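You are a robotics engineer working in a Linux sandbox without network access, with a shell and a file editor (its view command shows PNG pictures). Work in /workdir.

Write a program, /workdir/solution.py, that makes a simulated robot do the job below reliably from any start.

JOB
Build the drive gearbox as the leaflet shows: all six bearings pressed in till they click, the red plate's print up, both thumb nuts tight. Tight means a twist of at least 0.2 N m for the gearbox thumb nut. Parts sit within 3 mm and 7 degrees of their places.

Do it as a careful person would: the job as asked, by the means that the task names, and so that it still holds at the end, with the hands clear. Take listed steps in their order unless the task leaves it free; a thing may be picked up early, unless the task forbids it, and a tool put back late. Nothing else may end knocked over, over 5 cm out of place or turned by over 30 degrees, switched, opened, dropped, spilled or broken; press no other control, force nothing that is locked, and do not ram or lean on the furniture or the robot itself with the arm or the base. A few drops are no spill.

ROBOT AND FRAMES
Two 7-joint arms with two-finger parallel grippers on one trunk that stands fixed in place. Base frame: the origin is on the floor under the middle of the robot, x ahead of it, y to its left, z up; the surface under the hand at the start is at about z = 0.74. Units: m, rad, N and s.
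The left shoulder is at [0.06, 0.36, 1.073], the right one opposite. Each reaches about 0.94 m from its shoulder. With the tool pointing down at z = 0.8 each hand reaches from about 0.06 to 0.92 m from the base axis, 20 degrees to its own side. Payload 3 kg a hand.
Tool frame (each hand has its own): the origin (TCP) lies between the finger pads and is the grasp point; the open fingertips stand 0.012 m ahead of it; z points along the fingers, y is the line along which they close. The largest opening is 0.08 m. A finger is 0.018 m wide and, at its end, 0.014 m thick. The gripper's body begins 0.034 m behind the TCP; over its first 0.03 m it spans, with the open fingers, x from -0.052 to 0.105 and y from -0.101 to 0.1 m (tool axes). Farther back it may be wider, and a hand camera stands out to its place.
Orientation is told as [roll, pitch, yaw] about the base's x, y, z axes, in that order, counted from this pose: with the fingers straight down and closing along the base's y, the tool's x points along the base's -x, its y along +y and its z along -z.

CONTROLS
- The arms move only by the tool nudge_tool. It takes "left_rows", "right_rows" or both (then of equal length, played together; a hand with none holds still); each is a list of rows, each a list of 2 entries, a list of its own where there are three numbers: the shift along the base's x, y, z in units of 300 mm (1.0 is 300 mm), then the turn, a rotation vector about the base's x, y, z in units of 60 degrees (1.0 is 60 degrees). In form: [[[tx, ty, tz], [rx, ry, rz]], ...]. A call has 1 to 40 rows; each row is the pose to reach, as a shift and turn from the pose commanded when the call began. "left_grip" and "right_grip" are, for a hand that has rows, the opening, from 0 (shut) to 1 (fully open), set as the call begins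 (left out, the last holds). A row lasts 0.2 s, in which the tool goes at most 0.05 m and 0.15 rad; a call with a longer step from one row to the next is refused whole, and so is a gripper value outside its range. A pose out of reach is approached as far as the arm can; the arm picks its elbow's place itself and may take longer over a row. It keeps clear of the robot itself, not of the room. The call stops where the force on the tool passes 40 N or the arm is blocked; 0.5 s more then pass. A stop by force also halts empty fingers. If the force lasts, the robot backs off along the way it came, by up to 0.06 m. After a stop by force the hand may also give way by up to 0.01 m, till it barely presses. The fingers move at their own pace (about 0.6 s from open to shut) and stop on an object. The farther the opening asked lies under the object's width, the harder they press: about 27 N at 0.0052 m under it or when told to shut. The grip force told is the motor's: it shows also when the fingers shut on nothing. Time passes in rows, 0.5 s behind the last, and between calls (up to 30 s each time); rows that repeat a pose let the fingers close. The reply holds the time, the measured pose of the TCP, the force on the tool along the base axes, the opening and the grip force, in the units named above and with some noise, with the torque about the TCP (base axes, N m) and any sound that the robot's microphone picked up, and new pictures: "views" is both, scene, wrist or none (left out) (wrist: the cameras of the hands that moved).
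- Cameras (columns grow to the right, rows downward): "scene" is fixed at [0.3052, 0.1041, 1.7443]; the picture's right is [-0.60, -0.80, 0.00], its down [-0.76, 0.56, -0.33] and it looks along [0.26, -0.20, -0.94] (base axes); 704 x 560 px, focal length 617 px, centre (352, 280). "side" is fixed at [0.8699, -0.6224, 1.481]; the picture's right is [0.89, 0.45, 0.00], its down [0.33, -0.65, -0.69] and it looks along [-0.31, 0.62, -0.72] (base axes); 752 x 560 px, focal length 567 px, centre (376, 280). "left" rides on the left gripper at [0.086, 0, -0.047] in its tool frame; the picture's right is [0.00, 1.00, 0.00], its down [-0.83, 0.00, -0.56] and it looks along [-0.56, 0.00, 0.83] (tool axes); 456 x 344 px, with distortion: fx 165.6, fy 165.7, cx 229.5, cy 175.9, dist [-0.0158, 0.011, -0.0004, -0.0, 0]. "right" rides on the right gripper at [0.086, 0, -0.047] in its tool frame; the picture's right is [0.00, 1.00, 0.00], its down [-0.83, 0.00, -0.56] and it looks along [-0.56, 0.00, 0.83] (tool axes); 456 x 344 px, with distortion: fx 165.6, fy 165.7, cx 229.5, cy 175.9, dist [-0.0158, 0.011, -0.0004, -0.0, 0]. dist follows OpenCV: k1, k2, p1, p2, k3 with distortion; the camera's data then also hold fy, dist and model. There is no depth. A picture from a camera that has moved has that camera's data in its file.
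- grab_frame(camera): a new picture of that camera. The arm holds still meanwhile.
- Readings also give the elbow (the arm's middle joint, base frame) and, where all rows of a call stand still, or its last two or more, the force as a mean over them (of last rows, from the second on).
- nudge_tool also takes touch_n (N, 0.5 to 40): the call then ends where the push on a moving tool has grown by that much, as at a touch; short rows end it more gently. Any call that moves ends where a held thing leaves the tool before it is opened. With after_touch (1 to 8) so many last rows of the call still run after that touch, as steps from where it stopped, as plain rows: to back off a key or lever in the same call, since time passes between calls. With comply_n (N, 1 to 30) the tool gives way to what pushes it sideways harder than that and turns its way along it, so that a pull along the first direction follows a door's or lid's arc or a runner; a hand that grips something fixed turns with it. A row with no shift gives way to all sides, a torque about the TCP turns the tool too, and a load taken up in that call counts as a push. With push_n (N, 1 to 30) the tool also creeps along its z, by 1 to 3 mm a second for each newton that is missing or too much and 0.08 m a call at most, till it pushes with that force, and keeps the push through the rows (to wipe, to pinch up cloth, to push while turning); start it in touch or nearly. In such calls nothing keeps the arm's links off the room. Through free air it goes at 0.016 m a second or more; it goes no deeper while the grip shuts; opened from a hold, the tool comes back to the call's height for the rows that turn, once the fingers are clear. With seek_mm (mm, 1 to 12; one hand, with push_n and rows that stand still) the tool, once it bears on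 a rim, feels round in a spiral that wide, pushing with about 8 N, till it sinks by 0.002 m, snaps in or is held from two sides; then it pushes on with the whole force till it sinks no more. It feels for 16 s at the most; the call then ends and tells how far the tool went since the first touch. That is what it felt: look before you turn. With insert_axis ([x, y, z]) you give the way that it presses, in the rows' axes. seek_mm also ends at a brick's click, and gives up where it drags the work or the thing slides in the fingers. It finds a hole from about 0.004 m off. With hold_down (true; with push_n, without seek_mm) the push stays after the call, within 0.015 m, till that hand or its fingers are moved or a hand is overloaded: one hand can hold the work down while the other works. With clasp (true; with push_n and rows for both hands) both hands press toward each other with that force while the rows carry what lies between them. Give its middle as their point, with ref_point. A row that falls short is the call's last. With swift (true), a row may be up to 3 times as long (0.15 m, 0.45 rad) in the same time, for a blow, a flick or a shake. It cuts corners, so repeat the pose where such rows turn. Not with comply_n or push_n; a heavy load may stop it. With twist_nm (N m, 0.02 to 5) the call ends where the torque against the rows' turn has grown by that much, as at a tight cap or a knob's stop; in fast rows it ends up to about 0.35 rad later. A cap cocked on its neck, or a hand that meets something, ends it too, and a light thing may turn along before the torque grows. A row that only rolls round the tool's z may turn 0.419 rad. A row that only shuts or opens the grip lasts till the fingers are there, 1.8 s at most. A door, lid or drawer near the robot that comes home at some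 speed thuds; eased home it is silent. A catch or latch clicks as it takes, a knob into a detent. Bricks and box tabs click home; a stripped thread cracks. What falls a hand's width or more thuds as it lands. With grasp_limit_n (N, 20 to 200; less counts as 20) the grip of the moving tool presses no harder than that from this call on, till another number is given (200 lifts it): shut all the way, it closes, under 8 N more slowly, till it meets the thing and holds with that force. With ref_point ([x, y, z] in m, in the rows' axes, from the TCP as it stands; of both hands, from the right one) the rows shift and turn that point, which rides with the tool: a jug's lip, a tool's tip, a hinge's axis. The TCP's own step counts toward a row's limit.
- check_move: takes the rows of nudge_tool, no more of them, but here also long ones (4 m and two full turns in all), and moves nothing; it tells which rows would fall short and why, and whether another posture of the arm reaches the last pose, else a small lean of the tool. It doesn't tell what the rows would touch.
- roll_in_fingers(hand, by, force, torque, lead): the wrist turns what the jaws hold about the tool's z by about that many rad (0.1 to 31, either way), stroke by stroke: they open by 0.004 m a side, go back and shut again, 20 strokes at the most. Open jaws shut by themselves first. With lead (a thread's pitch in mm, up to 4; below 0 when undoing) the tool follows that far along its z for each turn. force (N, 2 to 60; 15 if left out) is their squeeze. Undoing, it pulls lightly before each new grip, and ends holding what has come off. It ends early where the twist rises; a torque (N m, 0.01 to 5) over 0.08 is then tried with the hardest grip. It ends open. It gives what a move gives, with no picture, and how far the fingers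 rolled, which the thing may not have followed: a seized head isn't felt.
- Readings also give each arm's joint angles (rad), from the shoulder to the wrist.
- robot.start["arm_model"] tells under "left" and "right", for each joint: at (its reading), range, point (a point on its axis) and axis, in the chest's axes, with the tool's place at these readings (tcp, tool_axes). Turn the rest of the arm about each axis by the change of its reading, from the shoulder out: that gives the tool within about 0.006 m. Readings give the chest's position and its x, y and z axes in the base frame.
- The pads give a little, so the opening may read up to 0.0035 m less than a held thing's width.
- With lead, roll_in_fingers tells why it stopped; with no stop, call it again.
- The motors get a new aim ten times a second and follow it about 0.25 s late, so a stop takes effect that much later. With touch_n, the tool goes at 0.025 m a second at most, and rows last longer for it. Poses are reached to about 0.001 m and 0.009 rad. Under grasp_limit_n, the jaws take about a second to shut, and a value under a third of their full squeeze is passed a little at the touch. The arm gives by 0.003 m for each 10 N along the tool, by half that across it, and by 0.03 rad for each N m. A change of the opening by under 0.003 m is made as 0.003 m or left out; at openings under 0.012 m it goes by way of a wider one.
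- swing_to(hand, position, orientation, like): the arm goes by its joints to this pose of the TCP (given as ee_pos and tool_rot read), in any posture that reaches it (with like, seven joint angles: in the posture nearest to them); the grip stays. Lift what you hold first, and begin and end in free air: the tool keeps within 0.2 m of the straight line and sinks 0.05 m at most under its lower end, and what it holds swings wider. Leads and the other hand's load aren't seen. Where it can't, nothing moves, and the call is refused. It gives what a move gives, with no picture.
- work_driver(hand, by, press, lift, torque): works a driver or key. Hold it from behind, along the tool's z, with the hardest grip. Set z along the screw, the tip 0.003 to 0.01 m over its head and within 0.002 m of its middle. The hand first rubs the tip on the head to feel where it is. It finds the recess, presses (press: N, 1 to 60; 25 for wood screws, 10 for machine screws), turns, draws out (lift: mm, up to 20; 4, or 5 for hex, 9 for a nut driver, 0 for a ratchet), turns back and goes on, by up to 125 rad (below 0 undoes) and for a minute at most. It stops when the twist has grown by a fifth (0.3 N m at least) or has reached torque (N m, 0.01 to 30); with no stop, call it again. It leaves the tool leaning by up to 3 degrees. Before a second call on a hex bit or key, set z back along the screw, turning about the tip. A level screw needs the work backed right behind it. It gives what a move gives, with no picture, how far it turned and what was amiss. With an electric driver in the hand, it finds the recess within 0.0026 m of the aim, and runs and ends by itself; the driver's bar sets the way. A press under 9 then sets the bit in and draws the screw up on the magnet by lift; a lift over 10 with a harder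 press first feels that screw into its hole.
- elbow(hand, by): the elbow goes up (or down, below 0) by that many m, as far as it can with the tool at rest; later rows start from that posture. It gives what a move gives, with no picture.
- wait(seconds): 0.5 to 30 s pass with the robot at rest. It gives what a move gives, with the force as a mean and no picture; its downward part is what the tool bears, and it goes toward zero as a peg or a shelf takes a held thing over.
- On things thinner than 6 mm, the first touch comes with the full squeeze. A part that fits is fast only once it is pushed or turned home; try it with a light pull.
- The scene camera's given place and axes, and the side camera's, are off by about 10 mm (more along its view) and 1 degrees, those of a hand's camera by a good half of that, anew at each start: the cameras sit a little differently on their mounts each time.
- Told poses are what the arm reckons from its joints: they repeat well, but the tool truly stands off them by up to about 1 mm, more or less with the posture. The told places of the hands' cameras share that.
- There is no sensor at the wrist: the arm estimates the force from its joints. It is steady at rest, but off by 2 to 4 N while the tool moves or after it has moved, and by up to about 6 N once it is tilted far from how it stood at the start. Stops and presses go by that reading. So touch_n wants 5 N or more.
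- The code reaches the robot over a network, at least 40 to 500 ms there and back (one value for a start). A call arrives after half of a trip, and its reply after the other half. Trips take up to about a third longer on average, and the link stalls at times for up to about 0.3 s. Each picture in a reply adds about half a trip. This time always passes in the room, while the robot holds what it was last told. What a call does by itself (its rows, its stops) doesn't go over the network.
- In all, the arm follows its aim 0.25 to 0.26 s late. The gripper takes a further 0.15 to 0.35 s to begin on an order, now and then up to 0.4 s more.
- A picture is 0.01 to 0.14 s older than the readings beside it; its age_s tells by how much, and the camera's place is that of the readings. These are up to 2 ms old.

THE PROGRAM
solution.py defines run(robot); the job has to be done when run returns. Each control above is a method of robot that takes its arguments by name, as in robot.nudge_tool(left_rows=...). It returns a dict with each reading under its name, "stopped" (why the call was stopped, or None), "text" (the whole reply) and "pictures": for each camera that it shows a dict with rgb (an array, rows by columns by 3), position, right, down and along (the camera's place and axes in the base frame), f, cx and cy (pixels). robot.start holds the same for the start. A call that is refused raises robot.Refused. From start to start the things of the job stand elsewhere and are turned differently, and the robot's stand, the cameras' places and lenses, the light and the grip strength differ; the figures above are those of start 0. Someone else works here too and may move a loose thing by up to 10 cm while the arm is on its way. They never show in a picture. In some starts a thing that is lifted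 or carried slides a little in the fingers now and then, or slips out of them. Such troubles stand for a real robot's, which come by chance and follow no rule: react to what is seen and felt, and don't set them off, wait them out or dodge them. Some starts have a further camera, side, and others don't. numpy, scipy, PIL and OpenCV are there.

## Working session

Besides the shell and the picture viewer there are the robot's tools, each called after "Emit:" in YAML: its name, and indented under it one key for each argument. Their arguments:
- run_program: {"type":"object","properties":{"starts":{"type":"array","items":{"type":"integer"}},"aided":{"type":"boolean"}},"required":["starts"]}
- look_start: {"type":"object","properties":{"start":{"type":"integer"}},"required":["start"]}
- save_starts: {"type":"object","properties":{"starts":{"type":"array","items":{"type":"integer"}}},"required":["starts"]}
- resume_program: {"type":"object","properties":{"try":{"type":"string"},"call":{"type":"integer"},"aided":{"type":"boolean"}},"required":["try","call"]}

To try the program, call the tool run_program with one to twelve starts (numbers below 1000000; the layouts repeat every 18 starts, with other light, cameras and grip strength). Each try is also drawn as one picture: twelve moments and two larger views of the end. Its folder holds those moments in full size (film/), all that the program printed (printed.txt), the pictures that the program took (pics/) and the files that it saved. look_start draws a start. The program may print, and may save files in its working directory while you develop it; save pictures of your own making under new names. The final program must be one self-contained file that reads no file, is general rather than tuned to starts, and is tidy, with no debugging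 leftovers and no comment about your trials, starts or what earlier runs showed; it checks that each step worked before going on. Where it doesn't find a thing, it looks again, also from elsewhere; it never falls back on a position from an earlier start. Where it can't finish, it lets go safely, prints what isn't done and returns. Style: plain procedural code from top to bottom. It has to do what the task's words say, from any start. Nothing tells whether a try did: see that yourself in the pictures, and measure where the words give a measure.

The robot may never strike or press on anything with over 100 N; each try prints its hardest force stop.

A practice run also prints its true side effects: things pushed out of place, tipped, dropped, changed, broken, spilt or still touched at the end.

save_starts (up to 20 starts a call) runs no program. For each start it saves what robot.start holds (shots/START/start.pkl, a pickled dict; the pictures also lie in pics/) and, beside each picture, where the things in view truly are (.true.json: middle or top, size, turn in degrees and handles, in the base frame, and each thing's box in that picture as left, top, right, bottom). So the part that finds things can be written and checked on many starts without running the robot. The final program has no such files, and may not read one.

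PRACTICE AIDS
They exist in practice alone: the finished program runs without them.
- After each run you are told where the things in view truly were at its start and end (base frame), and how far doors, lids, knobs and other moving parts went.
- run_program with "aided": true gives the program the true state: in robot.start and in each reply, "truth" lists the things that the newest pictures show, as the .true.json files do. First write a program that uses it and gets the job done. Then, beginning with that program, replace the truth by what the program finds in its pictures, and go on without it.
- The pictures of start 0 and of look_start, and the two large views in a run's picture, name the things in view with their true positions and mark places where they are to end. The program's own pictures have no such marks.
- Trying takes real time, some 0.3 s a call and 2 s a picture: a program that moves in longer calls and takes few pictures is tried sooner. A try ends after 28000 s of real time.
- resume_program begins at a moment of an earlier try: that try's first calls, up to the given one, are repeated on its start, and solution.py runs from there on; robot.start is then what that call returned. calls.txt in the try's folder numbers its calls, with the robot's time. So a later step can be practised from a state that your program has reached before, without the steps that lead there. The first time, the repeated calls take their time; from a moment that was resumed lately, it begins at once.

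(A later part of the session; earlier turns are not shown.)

```bash
cd /workdir; cat src/b_wander.py src/c_motion.py
```

```text
# ---------------------------------------------------------------- seeing a part that has fallen
# Things are pairs of solids and their pose. A lie is the middle of a part and the matrix of its axes.

def part_model(kit):
    """A part about its middle: its rims, the flanks of its outline, and points on its skin.

    A rim point has its direction and the normals of its two faces, a point of the skin its normal.
    """
    solids, rims, skin = kit.shape[kit.shape[:, 6] > kit.shape[:, 5]], [], []
    for row in kit.shape:
        solid, ring = row[6] > row[5], list(zip(*rim(row)))
        for z, up in ((row[6], 1), (row[5] * solid, -1)):
            if not any(other[4] > row[4] and other[5] < z + up * 0.1 * MM < other[6] for other in solids):
                overhang = max((other[4] - row[4]) / max(abs(other[5:] - z).min(), MM) for other in solids) * solid
                rims += [[*point, z, -normal[1], normal[0], 0, *normal * solid, up * overhang, 0, 0, up]
                         for point, normal in ring[::2 if solid else 3]]
                inset = min(2 * MM, row[4] / 4)
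                skin += [[*point - normal * inset, z, 0, 0, up] for point, normal in ring[::3] if solid]
        for z in np.arange(row[5] + 2 * MM, row[6] - MM, 5 * MM):
            skin += [[*point, z, *normal, 0] for point, normal in ring[::1 + len(ring) // 13]]
    flanks = [[side * row[4], z - kit.height / 2] for row in solids if row[2] == 0
              for z in np.arange(row[5] + MM, row[6], 1.5 * MM) for side in (-1, 1)]
    rims, skin = np.array(rims, np.float32).reshape(-1, 4, 3), np.array(skin, np.float32).reshape(-1, 2, 3)
    rims[:, 0, 2] -= kit.height / 2
    skin[:, 0, 2] -= kit.height / 2
    return SimpleNamespace(rims=rims, flanks=np.array(flanks, np.float32).reshape(-1, 2),
                           skin=np.random.default_rng(0).permutation(skin))


def evidence(view, colour, things):
    """The edges and the colour in a picture that known things don't explain, and those things' heights."""
    ceiling, labels = np.full(view.hand.shape, TABLE - 0.01, np.float32), np.zeros(view.hand.shape, np.int32)
    explained = np.zeros(view.hand.shape, np.uint8)
    rows = [(row, pose) for solids, pose in things for row in solids]
    slices = [(z + pose[2], label, placed(np.insert(rim(row)[0], 2, z, axis=1), pose))
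              for label, (row, pose) in enumerate(rows, 1) for z in np.arange(row[6], row[5], -2 * MM)]
    for z, label, points in sorted(slices, key=lambda piece: piece[0]):
        if ((points - view.eye) @ view.axes[:, 2]).min() > 0.01:
            outline = cv2.convexHull(project(view, points).round().astype(np.int32))
            cv2.fillConvexPoly(ceiling, outline, z)
            cv2.fillConvexPoly(labels, outline, label)
    for solids, pose in things:
        eye = (view.eye - pose[:3]) @ about_z(pose[3])
        points, _ = contours(solids, eye)
        pixels = project(view, placed(points[~hidden(points, eye, solids)], pose))
        explained[tuple(pixels[in_picture(view, pixels)].round().astype(int).T[::-1])] = 1
    unexplained = 1 - cv2.dilate(explained, np.ones((5, 5)))
    layers = edges(view).reshape(8, *view.hand.shape)
    soft, sharp = (np.vstack([(cv2.GaussianBlur(layer, (0, 0), size) - cv2.GaussianBlur(layer, (0, 0), 2.5 + size))
                              * unexplained for layer in layers]) * gain for size, gain in ((1.5, 2.0), (0.3, 1.0)))
    tint = colour_maps(tones(view), view.hand == 0)[colour]
    labels = np.where(labels > 0, labels, ndimage.maximum_filter(labels, 5))
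    for label in np.unique(labels[labels > 0]):
        own = tones(view)[labels == label]
        tint[labels == label] *= ramp(np.linalg.norm(own - np.median(own, axis=0), axis=1), 0.2, 0.4)
    ceiling[view.hand > 0] = ceiling[[0, -1]] = ceiling[:, [0, -1]] = 2
    return SimpleNamespace(view=view, soft=soft, sharp=sharp, ceiling=ceiling, tint=tint)


def in_sight(sight, points):
    """The pixels of the points, and which of them no known thing hides."""
    pixels = project(sight.view, points)
    return pixels, sample(sight.ceiling, pixels, cv2.INTER_NEAREST) < points[..., 2] + 2 * MM


def colour_support(sights, skin, middles, axes):
    """For each lie of a part, how much of its upper side shows its colour."""
    turned = axes.transpose(0, 2, 1)
    points, normals = middles[:, None] + skin[:, 0] @ turned, skin[:, 1] @ turned
    upper, total, weight = normals[..., 2] > 0.3, 0, 0
    for sight in sights:
        pixels, shown = in_sight(sight, points)
        shown &= upper & ((normals @ (sight.view.eye - middles)[..., None])[..., 0] > 0.03)
        total, weight = total + (sample(sight.tint, pixels) * shown).sum(axis=1), weight + shown.sum(axis=1)
    return total / np.maximum(weight, 0.4 * len(sights) * np.maximum(upper.sum(axis=1), 2))


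def edge_support(sights, rims, flanks, middles, axes, sharp):
    """For each lie of a part, how strong the edges are along its contours."""
    turned, total, weight = axes.transpose(0, 2, 1), 0, 0
    along = np.concatenate([rims[:, 1] @ turned, np.repeat(turned[:, 2:], len(flanks), axis=1)], axis=1)
    for sight in sights:
        toward = (sight.view.eye - middles)[:, None] @ axes
        across = np.cross([0, 0, 1], toward) / np.hypot(toward[..., :1], toward[..., 1:2] + 1e-9)
        sides = across * flanks[:, :1] + flanks[:, 1:] * [0, 0, 1]
        points = middles[:, None] + np.concatenate([rims[:, 0] @ turned, sides @ turned], axis=1)
        pixels, shown = in_sight(sight, points)
        shown[:, :len(rims)] &= np.maximum(toward[:, 0] @ rims[:, 2].T, toward[:, 0] @ rims[:, 3].T) > 0
        dx, dy = np.moveaxis(project(sight.view, points + MM * along) - pixels, -1, 0)
        pixels[..., 1] += np.round(np.arctan2(dx, -dy) * 8 / np.pi) % 8 * len(sight.ceiling)
        total += (sample(sight.sharp if sharp else sight.soft, pixels) * shown).sum(axis=1)
        weight += shown.sum(axis=1)
    return total / np.maximum(weight, 0.25 * len(sights) * (len(rims) + len(flanks)))


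def find_lie(views, scene, kind, things, middle, half, place):
    """The score and the likeliest lie of a part within `half` of `middle`, on the table or on known things.

    `place` is the pose of the part's seat in the gearbox, into which it may have sunk.
    """
    kit, random, step = KIT[kind], np.random.default_rng(0), 1.5 * MM
    model, sights = part_model(kit), [evidence(view, kit.colour, things) for view in views]
    size = max(kit.shape[:, 2:5].sum(axis=1).max(), kit.height / 2)
    reach = half + size + 0.01
    cells = np.moveaxis(np.mgrid[-reach:reach:step, -reach:reach:step, 0:1][..., 0], 0, -1) + [*middle[:2], 0]
    ground = np.full(cells.shape[:2], TABLE, np.float32)
    for solids, pose in things:
        x, y, _ = np.moveaxis((cells - pose[:3]) @ about_z(pose[3]), -1, 0)
        for row in solids[solids[:, 6] > solids[:, 5]]:
            ground = np.maximum(ground, np.where(outside(row, x, y) < 0, np.float32(pose[2] + row[6]), 0))
    pit = np.where(covers(kit.shape, place, cells, 2 * MM), np.minimum(ground, np.float32(place[2])), ground)
    pit = cv2.erode(pit, np.ones((3, 3)))
    hull = model.rims[model.rims[:, 2].any(axis=1), 0][::3]
    levers = np.array([0.03, size, size]) if kind == 'plate' else size / 1.5

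    def over(heights, middles, axes):
        points = middles[:, None] + hull @ axes.transpose(0, 2, 1)
        under = sample(heights, (points - cells[0, 0])[..., 1::-1] / step, cv2.INTER_NEAREST)
        return (points[..., 2] - under).min(axis=1)

    def looks(middles, axes, count):
        """The part's colour speaks for a lie; that the scene always showed a thing there speaks against it."""
        points = middles[:, None] + model.skin[:20, 0] @ axes.transpose(0, 2, 1)
        old = sample(scene.old, project(scene, points)).mean(axis=1) * np.where(abs(axes[:, 2, 2]) > 0.98, 0.4, 1.4)
        return colour_support(sights, model.skin[:count], middles, axes) - old - (middles[:, 0] < NEAR_EDGE)

    def rate(middles, axes, count, sharp):
        every = 1 + len(model.rims) // count
        edge = edge_support(sights, model.rims[::every], model.flanks[::every | 1], middles, axes, sharp)
        sunk = ramp(over(pit, middles, axes), -1.5 * MM, -6 * MM)
        afloat = ramp(over(ground, middles, axes), 2 * MM, 0.02)
        return 4 * edge + 0.5 * looks(middles, axes, count) - 0.6 * sunk - 0.2 * afloat * (kind != 'plate')

    def fallen(spots):
        """Lies at these spots, turned at random and resting on the ground."""
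        count = len(spots)
        tilt = np.where(random.random(count) < 0.4, random.uniform(0, np.pi / 2, count),
                        random.choice([0, 0, np.pi / 2, np.pi / 2, np.pi / 2, np.pi], count))
        heading, spin = random.uniform(0, 2 * np.pi, (2, count))
        angles = np.c_[heading, tilt % np.pi / 3 if kind == 'plate' else tilt, spin]
        axes = Rotation.from_euler('ZYZ', angles).as_matrix()
        middles = np.c_[spots, np.zeros(count)]
        middles[:, 2] = -over(ground, middles, axes) - random.exponential(2 * MM, count) * (tilt % (np.pi / 2) > 0)
        return middles, axes

    # Lies are drawn at random, then round the best so far, and the best of these climb on.
    seated = place[:3] + np.linspace([0, 0, 0], [0, 0, 0.045], 60) + [0, 0, kit.height / 2]
    found = [(seated, np.tile(about_z(place[3]), (60, 1, 1)))]
    found[0] += (rate(*found[0], 30, False),)
    spread_out = 1 + int(800 * half ** 2)
    for batch in range(spread_out + 4):
        spots = middle[:2] + random.uniform(-half, half, (6000, 2))
        if batch >= spread_out:
            middles, _, scores = map(np.concatenate, zip(*found))
            spots = random.choice(middles[np.argsort(-scores)[:300], :2], 6000) + random.normal(0, size / 4, (6000, 2))
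        middles, axes = fallen(spots)
        best = np.argsort(-looks(middles, axes, 20) - 0.2 * random.random(6000))[:1000]
        found.append((middles[best], axes[best], rate(middles[best], axes[best], 30, False)))
    middles, axes, scores = map(np.concatenate, zip(*found))
    rounds = [(400, 8, 2.5), (200, 10, 2), (100, 12, 1.5), (60, 16, 1.5), (40, 16, 1), (30, 20, 1), (20, 24, 0.7),
              (12, 30, 0.5), (8, 40, 0.4), (5, 60, 0.25), (3, 80, 0.15)]
    if kind == 'plate':
        rounds = [(200, 10, 12), (100, 16, 9), (60, 20, 7), (60, 20, 5), (60, 20, 4)] + sorted(2 * rounds[3:])[::-1]
    for keep, children, spread in rounds:
        best = np.repeat(np.argsort(-scores)[:keep], children)
        shift, turn = random.normal(0, spread * MM, (2, len(best), 3)) * random.random((2, len(best), 1))
        shift[::children] = turn[::children] = shift[1::children] = turn[1::children] = 0
        turns = Rotation.from_rotvec(turn / levers).as_matrix()
        pivots = random.choice(hull, len(best))[..., None] * (kind == 'plate')
        shift *= 0.4 if kind == 'plate' else 1
        middles = middles[best] + shift + (axes[best] @ (pivots - turns @ pivots))[..., 0]
        axes = axes[best] @ turns
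        axes[1::children] *= [-1, -1, 1] if kind == 'plate' else [1, -1, -1]   # the other way round
        scores = rate(middles, axes, 200 if spread < 1 else 60, spread <= 1)
        best = scores.reshape(keep, children).argmax(axis=1) + children * np.arange(keep)
        middles, axes, scores = middles[best], axes[best], scores[best]
    return float(scores.max()), middles[scores.argmax()], axes[scores.argmax()]


# ---------------------------------------------------------------- moving
# A tool pose is x, y, z, yaw (not wrapped), pitch and roll. A positive pitch lifts the camera.

SIDES = {'left': 1, 'right': -1}
FAST, CARRY, NEAR, SLOW = 0.24, 0.16, 0.04, 0.0075   # m/s
HEADROOM = 12 * MM            # under a part that is carried
TIPS = 12.4 * MM              # from the TCP to the fingertips
WRIST_TURN = (-3.2, 1.6)      # the part of the last joint's range in which the arm keeps its posture
# Boxes round the hand, in the tool's axes: least and greatest x, least and greatest |y|, front z.
# The y of the fingers counts from the pad.
FINGER = np.array([[-9, 9, 0, 14.5, 12.4], [-10, 10, 0, 17, -4], [-10, 10, 0, 21, -10], [-11, 11, 0, 27, -19]]) * MM
PALM = np.array([[-20, 20, -101, 101, -30.5], [-52, 105, -23, 23, -45], [-33, 33, -101, 101, -45],
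                 [-60, 60, -60, 60, -100]]) * MM


class Setback(Exception):
    """Something went otherwise than planned, and the step has to be begun anew."""


def tool(position, yaw, pitch=0.0):
    return np.array([*position[:3], yaw, pitch, 0.0])


def at_height(pose, z):
    return np.array([*pose[:2], z, *pose[3:]])


def turn_of(pose):
    return Rotation.from_euler('xyz', pose[:2:-1])


def tool_axes(pose):
    return turn_of(pose).as_matrix() * [-1, 1, -1]


def shoulder_of(hand):
    return np.array([0.06, 0.36 * SIDES[hand], 1.073])


def outward(hand, position):
    """The yaw that points from the shoulder to this place."""
    return np.arctan2(*(position[:2] - shoulder_of(hand)[:2])[::-1])


def yaws_at(hand, position, count=19):
    """The yaws that the hand can take at this place, from the least to the greatest."""
    return np.sort(outward(hand, position) + SIDES[hand] * np.linspace(*WRIST_TURN, count))


def spare_reach(hand, pose):
    """How much farther the arm could stretch at this pose; below zero it is out of reach."""
    axis = tool_axes(pose)[:, 2]
    flange = pose[:3] - 0.207 * axis - shoulder_of(hand)
    along = flange @ axis
    stretch = np.hypot(along, np.linalg.norm(flange - along * axis) - 0.088)
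    fold = np.hypot(*flange[:2]) - 0.28
    across = min(0.34, pose[0] - 0.18) + SIDES[hand] * pose[1]   # farther over, it would meet the other arm
    return min(0.712 - stretch, 3 * fold, across)


def within_reach(hand, pose, spare):
    """The pose, drawn in toward the middle of the arm's range till so much reach is to spare."""
    pose = pose.copy()
    for _ in range(200):
        if spare_reach(hand, pose) >= spare:
            break
        pose[:2] += 0.01 * ([0.55, 0.25 * SIDES[hand]] - pose[:2])
    return pose


def lowest_height(pitch):
    """The least height of the TCP at which the hand keeps off the table."""
    finger, palm = ((boxes[:, 4:] * np.cos(pitch) - boxes[:, :2] * np.sin(pitch)).max() for boxes in (FINGER, PALM))
    return TABLE + max(finger + 1.5 * MM, palm + 3 * MM)


def clearance(points, pose, opening):
    """The least distance from the hand to the points, which are the tops of things."""
    near = points[np.hypot(*(points[:, :2] - pose[:2]).T) < 0.17 + 0.12 * abs(pose[4])]
    if abs(pose[4]) > 0.1:   # a leaning hand can also meet the sides of things
        near = np.vstack([near[near[:, 2] - drop > TABLE] - [0, 0, drop] for drop in np.arange(0, 0.06, 0.008)])
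    x, y, z = ((near - pose[:3]) @ tool_axes(pose)).T
    boxes = np.vstack([FINGER + [0, 0, opening / 2, opening / 2, 0], PALM])[:, :, None]
    gaps = np.array([np.maximum(boxes[:, 0] - x, x - boxes[:, 1]),
                     np.maximum(boxes[:, 2] - abs(y), abs(y) - boxes[:, 3]), z - boxes[:, 4]])
    return (np.linalg.norm(np.maximum(gaps, 0), axis=0) + np.minimum(gaps.max(axis=0), 0)).min(initial=0.1)


def note(job, reply):
    """Keeps the readings, and counts the bearings that click in or spring out."""
    job.read.update(reply)
    job.snaps += str(reply.get('heard')).count('snap')
    job.pops += str(reply.get('heard')).count('pop')
    return reply


def where(job, hand):
    """The measured pose of the tool."""
    roll, pitch, yaw = job.read[hand + '_tool_rot']
    near = job.aim[hand][3]
    return np.array([*job.read[hand + '_ee_pos'], near + wrapped(yaw - near), pitch, roll])


def move(job, hand, *legs, opening=None, turn_rate=0.7, rest=0, **options):
    """Takes the tool along legs of (pose, speed). Returns whether a touch or a twist ended it."""
    poses = [job.aim[hand]]
    for goal, speed in legs:
        change = goal - poses[-1]
        seconds = max(np.linalg.norm(change[:3]) / speed, np.linalg.norm(change[3:]) / turn_rate)
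        poses += list(np.linspace(poses[-1], goal, 2 + int(seconds / 0.2))[1:])
    poses = poses[1:] + poses[-1:] * max(rest, not legs)
    if opening is not None:
        options[hand + '_grip'] = min(opening / 0.08, 1)
    for first in range(0, len(poses), 40):
        start, some = job.aim[hand], poses[first:first + 40]
        rows = [[((pose - start)[:3] / 0.3).tolist(),
                 ((turn_of(pose) * turn_of(start).inv()).as_rotvec() / (np.pi / 3)).tolist()] for pose in some]
        reply = note(job, job.robot.nudge_tool(**{hand + '_rows': rows}, **options))
        job.aim[hand] = some[-1]
        miss = where(job, hand) - some[-1]
        short = max(np.linalg.norm(miss[:3]) / (8 * MM), abs(miss[3:]).max() / 0.15) * ('out of reach' in reply['text'])
        if not reply['stopped'] and short < 0.25:
            continue
        job.aim[hand] = (start + some[-1]) / 2
        job.aim[hand] = where(job, hand)
        if not reply['stopped'] and short < 1:
            continue
        if not reply['stopped']:
            job.cramped = True
            raise Setback('the arm fell short')
        if 'left the tool' in reply['stopped'] or not options.keys() & {'touch_n', 'seek_mm'}:
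            raise Setback(reply['stopped'])
        if 'touch_n' in options:
            job.aim[hand] = at_height(start, job.aim[hand][2])
        return True
    return False


def settle(job, hand, goal, within, speed=NEAR):
    """Goes to a pose and takes out what the joints' friction leaves."""
    move(job, hand, (goal, speed), rest=1)
    for _ in range(3):
        error = goal - where(job, hand)
        if np.hypot(*error[:2]) < within:
            return
        move(job, hand, (job.aim[hand] + error * [0.6, 0.6, 0.5, 0.6, 0, 0], NEAR))


def feel_down(job, hand, z):
    """Sinks slowly to z or till something bears the tool; returns the height that it reached."""
    move(job, hand, (at_height(job.aim[hand], z), SLOW), touch_n=7)
    return where(job, hand)[2]


def feel_round(job, hand, millimetres):
    """Feels for a hole in a spiral this wide; returns the height that the tool reached."""
    move(job, hand, push_n=6, seek_mm=millimetres, rest=2)
    job.aim[hand] = where(job, hand)
    return job.aim[hand][2]


def set_fingers(job, hand, opening):
    """Opens or shuts the fingers, and returns the width at which they stand."""
    move(job, hand, opening=opening, rest=2)
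    return job.read[hand + '_grip_width']


def rise(job, z=0.84):
    move(job, job.busy, (at_height(job.aim[job.busy], max(job.aim[job.busy][2], z)), CARRY / 2))


def swing(job, hand, pose):
    """Takes the arm by its joints to an upright pose, in its usual posture."""
    ahead = outward(hand, pose)
    like = [-SIDES[hand] * ahead, -0.4, 0, 2.5, 0, 1.0, SIDES[hand] * (pose[3] - ahead)]
    note(job, job.robot.swing_to(hand=hand, position=pose[:3].tolist(), orientation=[0, 0, pose[3]], like=like))
    job.aim[hand], job.cramped = pose, False
    job.aim[hand] = where(job, hand)


def unwind(job):
    """Gets the arm out of the cramped posture in which a leaning grasp may have left it."""
    hand, here = job.busy, job.aim[job.busy]
    if (job.cramped or abs(job.read[hand + '_joint angles'][4]) > 1.6) and here[2] > 0.775:
        job.cramped = False
        swing(job, hand, within_reach(hand, tool([*here[:2], max(here[2] + 0.03, 0.93)], outward(hand, here)), 0.03))


def park(job):
    """Takes the hand that is at work out of the way and out of the scene camera's view."""
    hand = job.busy
    if hand:
        here = job.aim[hand]
        rest = tool([0.3, 0.53 * SIDES[hand], 1.0], 0)
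        if here[2] < 0.97:
            inward = np.r_[(shoulder_of(hand) - here[:3])[:2] * (spare_reach(hand, here) < 0.06) / 15, 0, 0, 0, 0]
            move(job, hand, (at_height(here, max(here[2], 0.85)), CARRY / 2), (at_height(here + inward, 0.98), FAST))
        try:
            swing(job, hand, rest)
        except job.robot.Refused:
            move(job, hand, (rest, FAST))
        job.busy = None


def held_points(job, pose):
    """Points all over the held part when the tool is at this pose."""
    return placed(job.held.body @ about_y(pose[4] - job.held.pitch).T, pose)


def lifted(job, pose, points, opening, margin):
    """The pose, raised till the hand and what it holds are clear of the points."""
    pose = at_height(pose, max(pose[2], lowest_height(pose[4]) + margin))
    if job.held:
        body = held_points(job, pose)
        near = points[np.hypot(*(points[:, :2] - pose[:2]).T) < 0.14]
        under = cKDTree(body[:, :2]).query(near[:, :2], distance_upper_bound=1.5 * margin)[0] < 1
        pose[2] += max(near[under, 2].max(initial=TABLE + 6 * MM) + HEADROOM - body[:, 2].min(), 0)
    while clearance(points, pose, opening) < margin:
        pose[2] += 3 * MM
    return pose


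def route(job, hand, start, goal, points):
    """The corners of a way on which the held part keeps over the bare table where it can."""
    grid = np.mgrid[0.28:0.93:0.01, -0.55:0.56:0.01].reshape(2, -1).T
    gaps = cKDTree(points[:, :2]).query(grid)[0] - np.hypot(*job.held.body[:, :2].T).max()
    distance = np.hypot(*(grid - shoulder_of(hand)[:2]).T)
    tolls = 1 + 5 * ramp(gaps, 0.025, 0.005) + 100 * ((distance > 0.77) | (distance < 0.3))
    nodes = cKDTree(grid)
    one, other = nodes.query_pairs(0.023, output_type='ndarray').T
    costs = np.hypot(*(grid[one] - grid[other]).T) * (tolls[one] + tolls[other])
    first, last = nodes.query([start[:2], goal[:2]])[1]
    _, following = dijkstra(csr_matrix((costs, (one, other)), shape=(len(grid),) * 2), False, last, True)
    way = [first]
    while way[-1] != last:
        way.append(following[way[-1]])
    return cv2.approxPolyDP(grid[way].astype(np.float32), 0.008, False)[1:-1, 0]


def travel(job, hand, goal, opening=None, margin=10 * MM):
    """Goes to a pose over everything that stands between, and no higher than that takes."""
    if job.busy != hand:
        park(job)
    job.busy = hand
    points, start = obstacles(job), job.aim[hand]
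    width = max(opening or 0, job.read[hand + '_grip_width'])
    roundabout = job.held and job.held.kind != 'plate' and not start[4:].round(1).any() and margin >= 10 * MM
    corners = np.array([start[:2], *(route(job, hand, start, goal, points) if roundabout else []), goal[:2]])
    lengths = np.r_[0, np.cumsum(np.hypot(*np.diff(corners, axis=0).T) + 1e-6)]
    count = 2 + int(max(lengths[-1] / (1.5 * margin), np.linalg.norm((goal - start)[3:]) / 0.2))
    path = np.linspace(start, goal, count)
    path[:, :2] = np.array([np.interp(np.linspace(0, lengths[-1], count), lengths, side) for side in corners.T]).T
    path[:, 2] = np.minimum(path[:, 2], goal[2] if job.held else np.inf)
    spare = min(0.01, spare_reach(hand, start), spare_reach(hand, goal)) - 3 * MM
    path[1:-1] = np.reshape([within_reach(hand, pose, spare) for pose in path[1:-1]], (-1, 6))
    heights = np.array([lifted(job, pose, points, width, margin)[2] for pose in path])
    heights = ndimage.maximum_filter1d(heights, 3 if job.held else 1)
    peak = heights.argmax()
    path[:, 2] = np.r_[np.maximum.accumulate(heights[:peak]), np.maximum.accumulate(heights[peak:][::-1])[::-1]]
    speed = CARRY if job.held else FAST
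    legs = [(path[0], speed / 2)] if path[0, 2] > start[2] + MM else []
    bends = np.r_[abs(np.diff(path[:, :3], 2, axis=0)).max(axis=1, initial=0) > MM, True]
    legs += [(pose, speed) for pose in path[1:][bends]] + [(goal, speed / 2)]
    move(job, hand, *legs, opening=opening)


def lean_to(job, hand, goal, opening=None, margin=10 * MM):
    """Travels to a pose of another pitch. The hand leans only on the spot, lest its wrist flip over."""
    start = job.aim[hand]
    for pose in (start, goal):
        upright = tool(pose, pose[3])
        if min(abs(pose[4]), abs(goal[4] - start[4])) > 0.1 and spare_reach(hand, upright) > 0.02:
            width = max(opening or 0, job.read[hand + '_grip_width'])
            travel(job, hand, lifted(job, upright, obstacles(job), width, 10 * MM), opening)
            unwind(job)
    travel(job, hand, goal, opening, margin)


def hand_view(job, hand):
    """What the hand's camera sees once the arm is at rest, and which pixels the hand itself covers."""
    move(job, hand)
    view = as_view(note(job, job.robot.grab_frame(camera=hand))['pictures'][hand], job.errors[hand])
    view.hand = hand_mask(view, where(job, hand), job.read[hand + '_grip_width'])
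    return view


def hand_mask(view, pose, opening):
    jaw = opening / 2 / MM
    side = np.array([[9, jaw + 15, 12.4], [10, jaw + 22, -10], [11, jaw + 28, -19], [20, jaw + 40, -30.5],
                     [20, 101, -30.5], [20, 101, -45]]) * MM
    outline = project(view, pose[:3] + np.vstack([side, side[::-1] * [1, -1, 1]]) @ tool_axes(pose).T)
    covered = cv2.fillPoly(np.zeros(view.picture['rgb'].shape[:2], np.uint8), [outline.round().astype(np.int32)], 1)
    return cv2.dilate(covered, np.ones((9, 9)))


def held_pose(job, pose):
    """The pose of the held part when the tool is at this pose."""
    return np.r_[placed(job.held.offset[:3], pose), pose[3] + job.held.offset[3]]


def tool_for(offset, pose, pitch):
    """The tool's pose that puts a part, which lies at this offset from the TCP, at this pose."""
    yaw = pose[3] - offset[3]
    return tool(pose[:3] - about_z(yaw) @ offset[:3], yaw, pitch)
```

```bash
cd /workdir; cat src/d_survey.py; cat src/g_run.py
```

```text
# ---------------------------------------------------------------- finding the things

WORK_MIDDLE, WORK_HALF = (0.62, 0.02), (0.36, 0.52)
CELL = 2.5 * MM
SURE = 2.0   # the score of a part that was seen from near by


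def built_solids(job, kinds=KIT):
    """The base and those of its parts that are of these kinds, in the base's frame."""
    return np.vstack([KIT['base'].shape] + [shifted(KIT[done.kind].shape, done.at + [0, 0, done.seat])
                                            for done in job.done if done.kind in kinds])


def known_things(job, without=None):
    """The gearbox and the loose parts, as pairs of solids and their pose."""
    return [(built_solids(job), at_height(job.base, TABLE))] + [(KIT[part.kind].shape, part.pose)
                                                                 for part in job.parts if part is not without]


def obstacles(job, without=None):
    """Points on the tops of all that stands on the table."""
    known = [placed(tops(solids), pose) for solids, pose in known_things(job, without)]
    return np.vstack([job.clutter, job.stand, *known])


def lacking(job, kind):
    """How many parts of this kind are still needed and not in sight or in the hand."""
    have = job.parts + ([job.held] if job.held else [])
    return sum(s.kind == kind for s in LEAFLET[len(job.done):]) - sum(part.kind == kind for part in have)


def next_step(job, kind):
    return next((step for step in LEAFLET[len(job.done):] if step.kind == kind), LEAFLET[len(job.done)])


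def shaft_at(job, step):
    """The step that put a shaft in this step's place, or None."""
    return next((done for done in job.done if done.spot == step.spot and 'shaft' in done.kind), None)


def loose_bearings(job):
    """How many of the bearings that were pressed in have sprung out again."""
    return sum(done.kind == 'bearing' for done in job.done) + job.pops - job.snaps


def spot_of(job, step, height):
    """The pose of the step's part when its foot is at this height over its place."""
    return np.r_[placed(step.at, job.base)[:2], TABLE + height, job.base[3]]


def scan(view, kinds, middle, half):
    """The places in a picture that look like upright parts of these kinds."""
    found, tile = [], max(0.025, 0.08 * (view.eye[2] - TABLE))
    for x in middle[0] + np.arange(tile - half[0], half[0], 2 * tile):
        for y in middle[1] + np.arange(tile - half[1], half[1], 2 * tile):
            for kind in kinds:
                foot = RACK if kind == 'long shaft' else TABLE
                score, xs, ys = match_part(view, kind, (x, y), tile + 3 * MM, foot, 1.25 * MM)
                peaks = (score == cv2.dilate(score, np.ones((11, 11)))) & (score > 0.2)
                found += [SimpleNamespace(kind=kind, pose=np.array([xs[i], ys[j], foot, 0]), score=score[i, j])
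                          for i, j in np.argwhere(peaks[1:-1, 1:-1]) + 1]
    return found


def missed(job, kind, place):
    """How often a part of this kind was sought at this place in vain."""
    return sum(miss.kind == kind and np.hypot(*(place[:2] - miss.pose[:2])) < 0.015 for miss in job.misses)


def adopt(job, candidates):
    """Takes the likeliest candidates for the parts that are lacking."""
    for part in candidates:
        part.score -= 0.35 * missed(job, part.kind, part.pose)
    for part in sorted(candidates, key=lambda part: -part.score):
        place, margin = part.pose[:3], KIT[part.kind].radius - 3 * MM
        taken = any(covers(KIT[other.kind].shape, other.pose, place, margin) for other in job.parts)
        on_base = covers(KIT['base'].shape, job.base, place, margin)
        if lacking(job, part.kind) > 0 and part.score > 0.25 and not (taken or on_base):
            job.parts.append(part)


def large_things(view, maps, cells):
    """Masks of what is larger than any small part, and of the wooden rack."""
    labels, _ = ndimage.label(maps['thing'] > 0.4)
    spans = [max(side.stop - side.start for side in box) for box in ndimage.find_objects(labels)]
    large = np.array([0, *spans])[labels] * CELL > 0.07
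    wood = maps['seen'] & (maps['thing'] < 0.2) & ~ndimage.binary_dilation(large, iterations=3)
    warmth = np.where(wood, maps['warmth'], 0)
    warmth = np.clip(warmth - ndimage.median_filter(warmth, (1, 61)), 0, 0.1)
    outline = shape([0, 0, 68, 15, 4, 0, 29])[0]
    (i, j), angle, score = match_outline(warmth, CELL, outline)
    middle = cells[i, j] + (view.eye - cells[i, j]) * 0.02 / (view.eye[2] - TABLE)
    x, y, _ = np.moveaxis((cells - middle) @ about_z(angle), -1, 0)
    return large, (outside(outline, x, y) < 2 * MM) & (score > 0.03)


def cell_of(cells, points):
    index = np.round((np.asarray(points)[..., :2] - cells[0, 0, :2]) / CELL).astype(int)
    return tuple(np.moveaxis(np.clip(index, 0, np.array(cells.shape[:2]) - 1), -1, 0))


def find_clutter(job, view, cells, large, rack, maps):
    """Points on the tops of the things that are not known parts of the kit."""
    unseen = ~maps['seen']
    small, _ = ndimage.label(ndimage.binary_opening((maps['thing'] > 0.5) & ~large, np.ones((3, 3))))
    for thing in [SimpleNamespace(kind='base', pose=job.base), *job.parts]:
        seen_at = cells + (view.eye - cells) * min(KIT[thing.kind].height, 0.03) / (view.eye[2] - TABLE)
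        margin = {'base': 0.022, 'plate': 0.012}.get(thing.kind, 0.004)
        own = covers(KIT[thing.kind].shape, thing.pose, seen_at, margin)
        large = large & ~own
        small[np.isin(small, small[own])] = 0
    large = ndimage.binary_closing(large, np.ones((3, 3))) | large
    off_table = large & (cells[..., 0] < 0.34)
    sheet = large & ~off_table & ndimage.maximum_filter(ndimage.uniform_filter(1.0 * (large | unseen), 55) > 0.9, 75)
    box = ndimage.binary_erosion(large, iterations=7)
    low = np.select([off_table, box, sheet, large, rack, small > 0, unseen],
                    [0, 0.052, 0.02, 0.012, 0.029, 0.014, 0], -1)

    # The largest things are taken to lean back from their near edge, as the leaflet does.
    run = np.zeros(large.shape)
    for row in range(1, len(run)):
        run[row] = (ndimage.maximum_filter1d(run[row - 1], 3) + CELL) * sheet[row]
    rays = view.eye - cells[sheet]
    high = cells[sheet] + rays * (1.73 * run[sheet] / (rays[:, 2] - 1.73 * rays[:, 0]))[:, None] + [0, 0, 0.012]
    flat = (cells + low[..., None] * [0, 0, 1])[::2, ::2][low[::2, ::2] >= 0]
    return np.vstack([flat, high[sheet[cell_of(cells, high)] & (high[:, 2] < 0.95)][::3]])


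def find_gearbox(job, view, guess, within):
    """The pose of the base near the guess, going by the plate once that covers it; and its score."""
    plate = next((done for done in job.done if done.kind == 'plate'), None)
    if plate:
        pose, score = find_slab(view, 'plate', [*guess[:2], TABLE + plate.seat], within)
    else:
        pose, score = find_slab(view, 'base', [*guess[:2], TABLE], within, ('bronze',) * bool(job.done))
    if job.done and np.cos(pose[3] - job.base[3]) < 0:
        pose[:3] = placed([2 * KIT['base'].shape[0, 0], 0, 0], pose)
        pose[3] += np.pi
    return at_height(pose, TABLE), score


def silhouettes(view, things):
    """The pixels that the things cover, and a margin round them."""
    mask = np.zeros(view.hand.shape, np.uint8)
    for solids, pose in things:
        points = placed(np.vstack([tops(solids), tops(solids) * [1, 1, 0]]), pose)
        cv2.fillConvexPoly(mask, cv2.convexHull(project(view, points).round().astype(np.int32)), 1)
    return ndimage.binary_dilation(mask, iterations=3)


def compare_scene(job):
    """The scene's view, with maps of the things that are new since the first picture, old, or gone."""
    first, view = (as_view(job.scenes[k], job.errors['scene']) for k in (0, -1))
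    before, view.colours = (colour_maps(tones(each), each.hand == 0) for each in (first, view))
    then, now = (cv2.GaussianBlur(each.picture['rgb'].astype(np.float32), (0, 0), 1) for each in (first, view))
    shade = np.clip(64 * (now.sum(axis=2) + 20) / (then.sum(axis=2) + 20), 1, 255).astype(np.uint8)
    then *= cv2.medianBlur(shade, 51)[..., None] / 64   # the arms' shadows may have moved
    changed = np.linalg.norm(now - then, axis=2) > 0.2 * (np.maximum(now, then).max(axis=2) + 40)
    changed |= view.colours['thing'] > ndimage.maximum_filter(before['thing'], 3) + 0.3
    changed |= silhouettes(view, job.touched)
    view.things = things = ndimage.binary_fill_holes(view.colours['thing'] > 0.3)
    view.new = ndimage.binary_fill_holes(changed & things)
    view.gone = changed & ~ndimage.binary_dilation(things, iterations=3)
    old = things & ~ndimage.binary_dilation(changed, iterations=2) & ~silhouettes(view, known_things(job)[:1])
    view.old = np.pad(old[1:-1, 1:-1], 1).astype(np.float32)
    return view


def marked(view, mask, part):
    """Whether the mask is set where the view shows the part's top."""
    top = part.pose[:3] + [0, 0, KIT[part.kind].height]
    return bool(sample(mask.astype(np.uint8), project(view, [[top]]), cv2.INTER_NEAREST))


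def read_scene(job):
    """Finds the base, the parts that stand as they were laid out, and all else that is in the way."""
    if not job.base_known:
        job.base, _ = find_gearbox(job, as_view(job.scenes[-1], job.errors['scene']), (0.55, -0.04), 0.33)
    view = compare_scene(job)
    job.parts = [part for part in job.parts if part.score == SURE]
    if lacking(job, 'plate') > 0:
        pose, score = find_slab(view, 'plate', [0.62, -0.04, STAND], 0.3)
        plate = SimpleNamespace(kind='plate', pose=pose, score=score)
        if score > 0.5 and not marked(view, view.new, plate):
            job.parts.append(plate)
            job.stand = placed(tops(shape([3.2, 0, 92, 36, 6, 0, 13])), at_height(pose, TABLE))

    maps = top_view(view, np.add(WORK_MIDDLE, (0.05, 0)), np.add(WORK_HALF, (0.12, 0.1)), TABLE, CELL)
    cells = np.stack(np.broadcast_arrays(maps['x'][:, None], maps['y'], TABLE), -1)
    large, rack = large_things(view, maps, cells)
    beside_large = ndimage.binary_dilation(large, iterations=4)
    kinds = [kind for kind in KIT if kind != 'plate' and lacking(job, kind) > 0]
    candidates = scan(view, kinds, WORK_MIDDLE, WORK_HALF)
    for part in candidates:
        cell = cell_of(cells, part.pose)
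        part.score -= 0.3 * (beside_large[cell] and part.score < 0.8)
        part.score -= 0.25 * {'short shaft': rack[cell], 'long shaft': not rack[cell]}.get(part.kind, 0)
    adopt(job, [part for part in candidates if not marked(view, view.new, part)])
    job.clutter = find_clutter(job, view, cells, large, rack, maps)


def photograph(job):
    """Takes a picture of the scene without the arms, and keeps it beside the first one."""
    park(job)
    job.scenes[1:] = [job.robot.grab_frame(camera='scene')['pictures']['scene']]


def survey(job):
    photograph(job)
    read_scene(job)
    job.surveyed = True


def camera_error(sightings, point, spread):
    """The camera's error and the point's x, y that best explain the (picture, pixel) sightings."""
    def misses(guess):
        seen = [project(as_view(picture, guess[:6]), [*guess[6:], point[2]]) - pixel for picture, pixel in sightings]
        return np.r_[np.concatenate(seen) / 0.15, guess[:6] / spread]
    fit = least_squares(misses, np.r_[np.zeros(6), point[:2]], x_scale=0.01)
    return fit.x[:6], np.array([*fit.x[6:], point[2]]), abs(fit.fun[:-6]).max() * 0.15


def calibrate(job, hand):
    """Learns how the hand's camera sits, by looking at one bearing from several sides."""
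    def awkwardness(part):
        pose = tool([*part.pose[:2], 0.83], 0)
        others = obstacles(job, part)
        distance = np.hypot(*(others[:, :2] - pose[:2]).T)
        return (max(0.08 - spare_reach(hand, pose), 0) * 100 + (distance[others[:, 2] > 0.82].min(initial=1) < 0.19) * 5
                + max(0.04 - distance.min(), 0) * 100 + (part.kind != 'bearing') * 2 - 5 * part.score
                - spare_reach(hand, pose))

    part = min((part for part in job.parts if part.kind in ('bearing', 'spacer', 'nut')), key=awkwardness)
    lift = np.array([0, 0, KIT[part.kind].height])
    spread = np.array([0.006, 0.006, 0.012, 0.012, 0.012, 0.012])
    top, sightings, middle = part.pose[:3] + lift, [], part.pose[:3]
    yaws = yaws_at(hand, top, 25)[::-SIDES[hand]]
    job.errors[hand], job.surveyed = np.zeros(6), False
    for turn, ahead, aside, z in ((5, 0, 0, 0.92), (4, 0.04, 0, 0.83), (8, 0, 0.07, 0.83), (8, 0, -0.07, 0.83),
                                  (8, 0, 0, 0.83), (15, 0, 0, 0.83), (21, 0, 0, 0.83)):
        travel(job, hand, tool(placed([ahead, aside, 0], [*top[:2], z, yaws[turn]]), yaws[turn]), opening=0.06)
        view = hand_view(job, hand)
        pose, score = find_part(view, part.kind, top - lift, 0.012 if sightings else 0.03)
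        if score < 0.62:
            job.misses.append(part)
            raise Setback(f'no {part.kind} where the scene camera saw one')
        sightings.append((view.picture, project(view, pose[:3] + lift)))
        job.errors[hand], top, worst = camera_error(sightings, top, spread)
    for _ in range(2):
        views = [as_view(picture, job.errors[hand]) for picture, _ in sightings]
        poses = [align(view, KIT[part.kind].shape, [*top - lift, 0], [2 * MM, 2 * MM, 0, 0])[0] for view in views]
        sightings = [(view.picture, project(view, pose[:3] + lift)) for view, pose in zip(views, poses)]
        job.errors[hand], top, worst = camera_error(sightings, top, spread)
    if worst > 0.9:
        job.misses.append(part)
        raise Setback(f"the views of the {hand} hand's camera disagree")
    job.landmarks.append((project(as_view(job.scenes[-1], job.errors['scene']), middle + lift), top))
    job.calibrated.append(hand)
    job.surveyed = True


def fit_base(job, view, spread=7 * MM):
    """Measures the base anew in a hand's picture; returns whether it was there."""
    hiding = built_solids(job)
    if job.held:
        pose = held_pose(job, where(job, job.busy))
        inside = (pose[:3] - job.base[:3]) @ about_z(job.base[3])
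        hiding = np.vstack([hiding, shifted(KIT[job.held.kind].shape, inside)])
    hiding = hiding + [0, 0, 0, 0, 0.4 * MM, 0, 0]
    crisp = built_solids(job, ('bearing', 'plate'))
    pose, _ = align(view, crisp, [*job.base[:2], TABLE, job.base[3]], [spread, spread, 0, spread / 0.15], hiding)
    pose, contrast = align(view, crisp, pose, [1.5 * MM, 1.5 * MM, 2 * MM, 0.01], hiding)
    if contrast > 0.1:
        job.base = pose
    return contrast > 0.1


def nearest_hand(job, place):
    return max(job.calibrated, key=lambda hand: min(spare_reach(hand, tool(place, 0)), 0.15) + 0.1 * (hand == job.busy)
               + 0.03 * whim(job))


def find_base(job):
    """Looks at the whole base from near by, to learn its place and which end is which."""
    hand = nearest_hand(job, job.base)
    yaw = min(yaws_at(hand, job.base), key=lambda yaw: abs(np.cos(yaw - job.base[3])) + 0.1 * abs(yaw))
    travel(job, hand, tool(placed([0.02, 0, 0.13], [*job.base[:3], yaw]), yaw))
    view = hand_view(job, hand)
    job.base, score = find_gearbox(job, view, job.base, 0.03)
    job.base_known = score > 0.4 and fit_base(job, view)
    if not job.base_known:
        job.surveyed = False
        raise Setback('no base where the scene camera saw it')


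def correct_scene(job, rough, measured):
    """Corrects the scene camera by the landmarks and by the base, which it showed at the rough pose."""
    ends = np.array([[-0.0877, 0, 0.014], [0.0923, 0, 0.014]])
    seen = project(as_view(job.scenes[-1], job.errors['scene']),
                   placed(ends[::1 if np.cos(rough[3] - measured[3]) > 0 else -1], rough))
    pixels, points = map(np.array, zip(*job.landmarks, *zip(seen, placed(ends, measured))))
    job.errors['scene'] = least_squares(
        lambda error: np.r_[(project(as_view(job.scenes[-1], error), points) - pixels).ravel(), error / 0.015],
        np.zeros(6), x_scale=0.01, loss='soft_l1').x
    read_scene(job)


def get_bearings(job):
    """Calibrates the hands' cameras, and corrects the scene camera by what they measure."""
    if not job.calibrated:   # a first look from high up takes out most of the scene camera's error
        travel(job, 'left', within_reach('left', tool([*job.base[:2], 0.95], outward('left', job.base)), 0.02))
        pose, score = find_gearbox(job, hand_view(job, 'left'), job.base, 0.1)
        if score > 0.5:
            correct_scene(job, job.base, pose)
    for hand in SIDES:
        if hand not in job.calibrated:
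            calibrate(job, hand)
    rough = job.base
    find_base(job)
    correct_scene(job, rough, job.base)
    job.oriented = True


# ---------------------------------------------------------------- the job

def recover(job):
    """After a setback: lays down what the hand still holds, and takes the hand up."""
    if job.held and job.read[job.busy + '_grip_width'] < 3 * MM:
        job.held = None
    if job.cramped:
        unwind(job)
    if job.held:   # it may have slid down to the very fingertips
        body = job.held.body
        job.held.body = np.vstack([body, body - [0, 0, np.clip(body[:, 2].max() + TIPS, 0, 0.03)]])
        put_down(job, np.clip(job.held.pitch, -0.4, 0.65))
    if job.busy:
        rise(job, 0.86)


def advance(job):
    """Does the next thing that is due."""
    missing = [step.kind for step in LEAFLET[len(job.done):] if lacking(job, step.kind) > 0]
    doubtful = [part for part in job.parts if part.score < 0.75]
    if not job.surveyed:
        survey(job)
    elif not job.oriented:
        get_bearings(job)
    elif not job.base_known:
        find_base(job)
    elif doubtful:
        ways = [grasp for hand in job.calibrated for grasp in grasps(job, doubtful[0], hand)]
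        doubtful[0].score = 0.75
        if ways:
            look_at(job, min(ways, key=lambda grasp: grasp.cost))
    elif missing:
        search(job, missing[0])
    elif loose_bearings(job) > 0:
        press_again(job)
    else:
        install(job, LEAFLET[len(job.done)])


def run(robot):
    job = SimpleNamespace(
        # the robot: its readings, the poses last ordered, the hand at work and what that holds
        robot=robot, read=dict(robot.start), aim={hand: np.zeros(6) for hand in SIDES},
        busy=None, held=None, cramped=False,
        # the cameras
        scenes=[], errors={camera: np.zeros(6) for camera in ('scene', *SIDES)}, calibrated=[], landmarks=[],
        oriented=False,
        # the table
        surveyed=False, base=None, base_known=False, parts=[], stand=np.zeros((0, 3)), clutter=np.zeros((0, 3)),
        touched=[], last_seen={}, misses=[],
        # the work
        done=[], turned=0.0, snaps=0, pops=0, unheard=0, setbacks=0, random=np.random.default_rng(0))
    for hand in SIDES:
        job.aim[hand] = where(job, hand)
    for hand in SIDES:
        job.busy = hand
        park(job)
    tries, upset = [0] * (len(LEAFLET) + 1), False
    while (len(job.done) < len(LEAFLET) or loose_bearings(job) > 0) and tries[len(job.done)] < 50 and job.setbacks < 25:
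        tries[len(job.done)] += 1
        try:
            if upset:
                recover(job)
            upset = False
            advance(job)
        except (Setback, robot.Refused) as setback:
            print(f'Step {len(job.done) + 1}: {setback}.')
            upset, job.setbacks = True, job.setbacks + 1
    for _ in range(3):
        try:
            recover(job)
            park(job)
        except (Setback, robot.Refused) as setback:
            print(f'While clearing the hands: {setback}.')
    for step in LEAFLET[len(job.done):]:
        print(f'Not done: {step.kind} at {step.spot}.')
```

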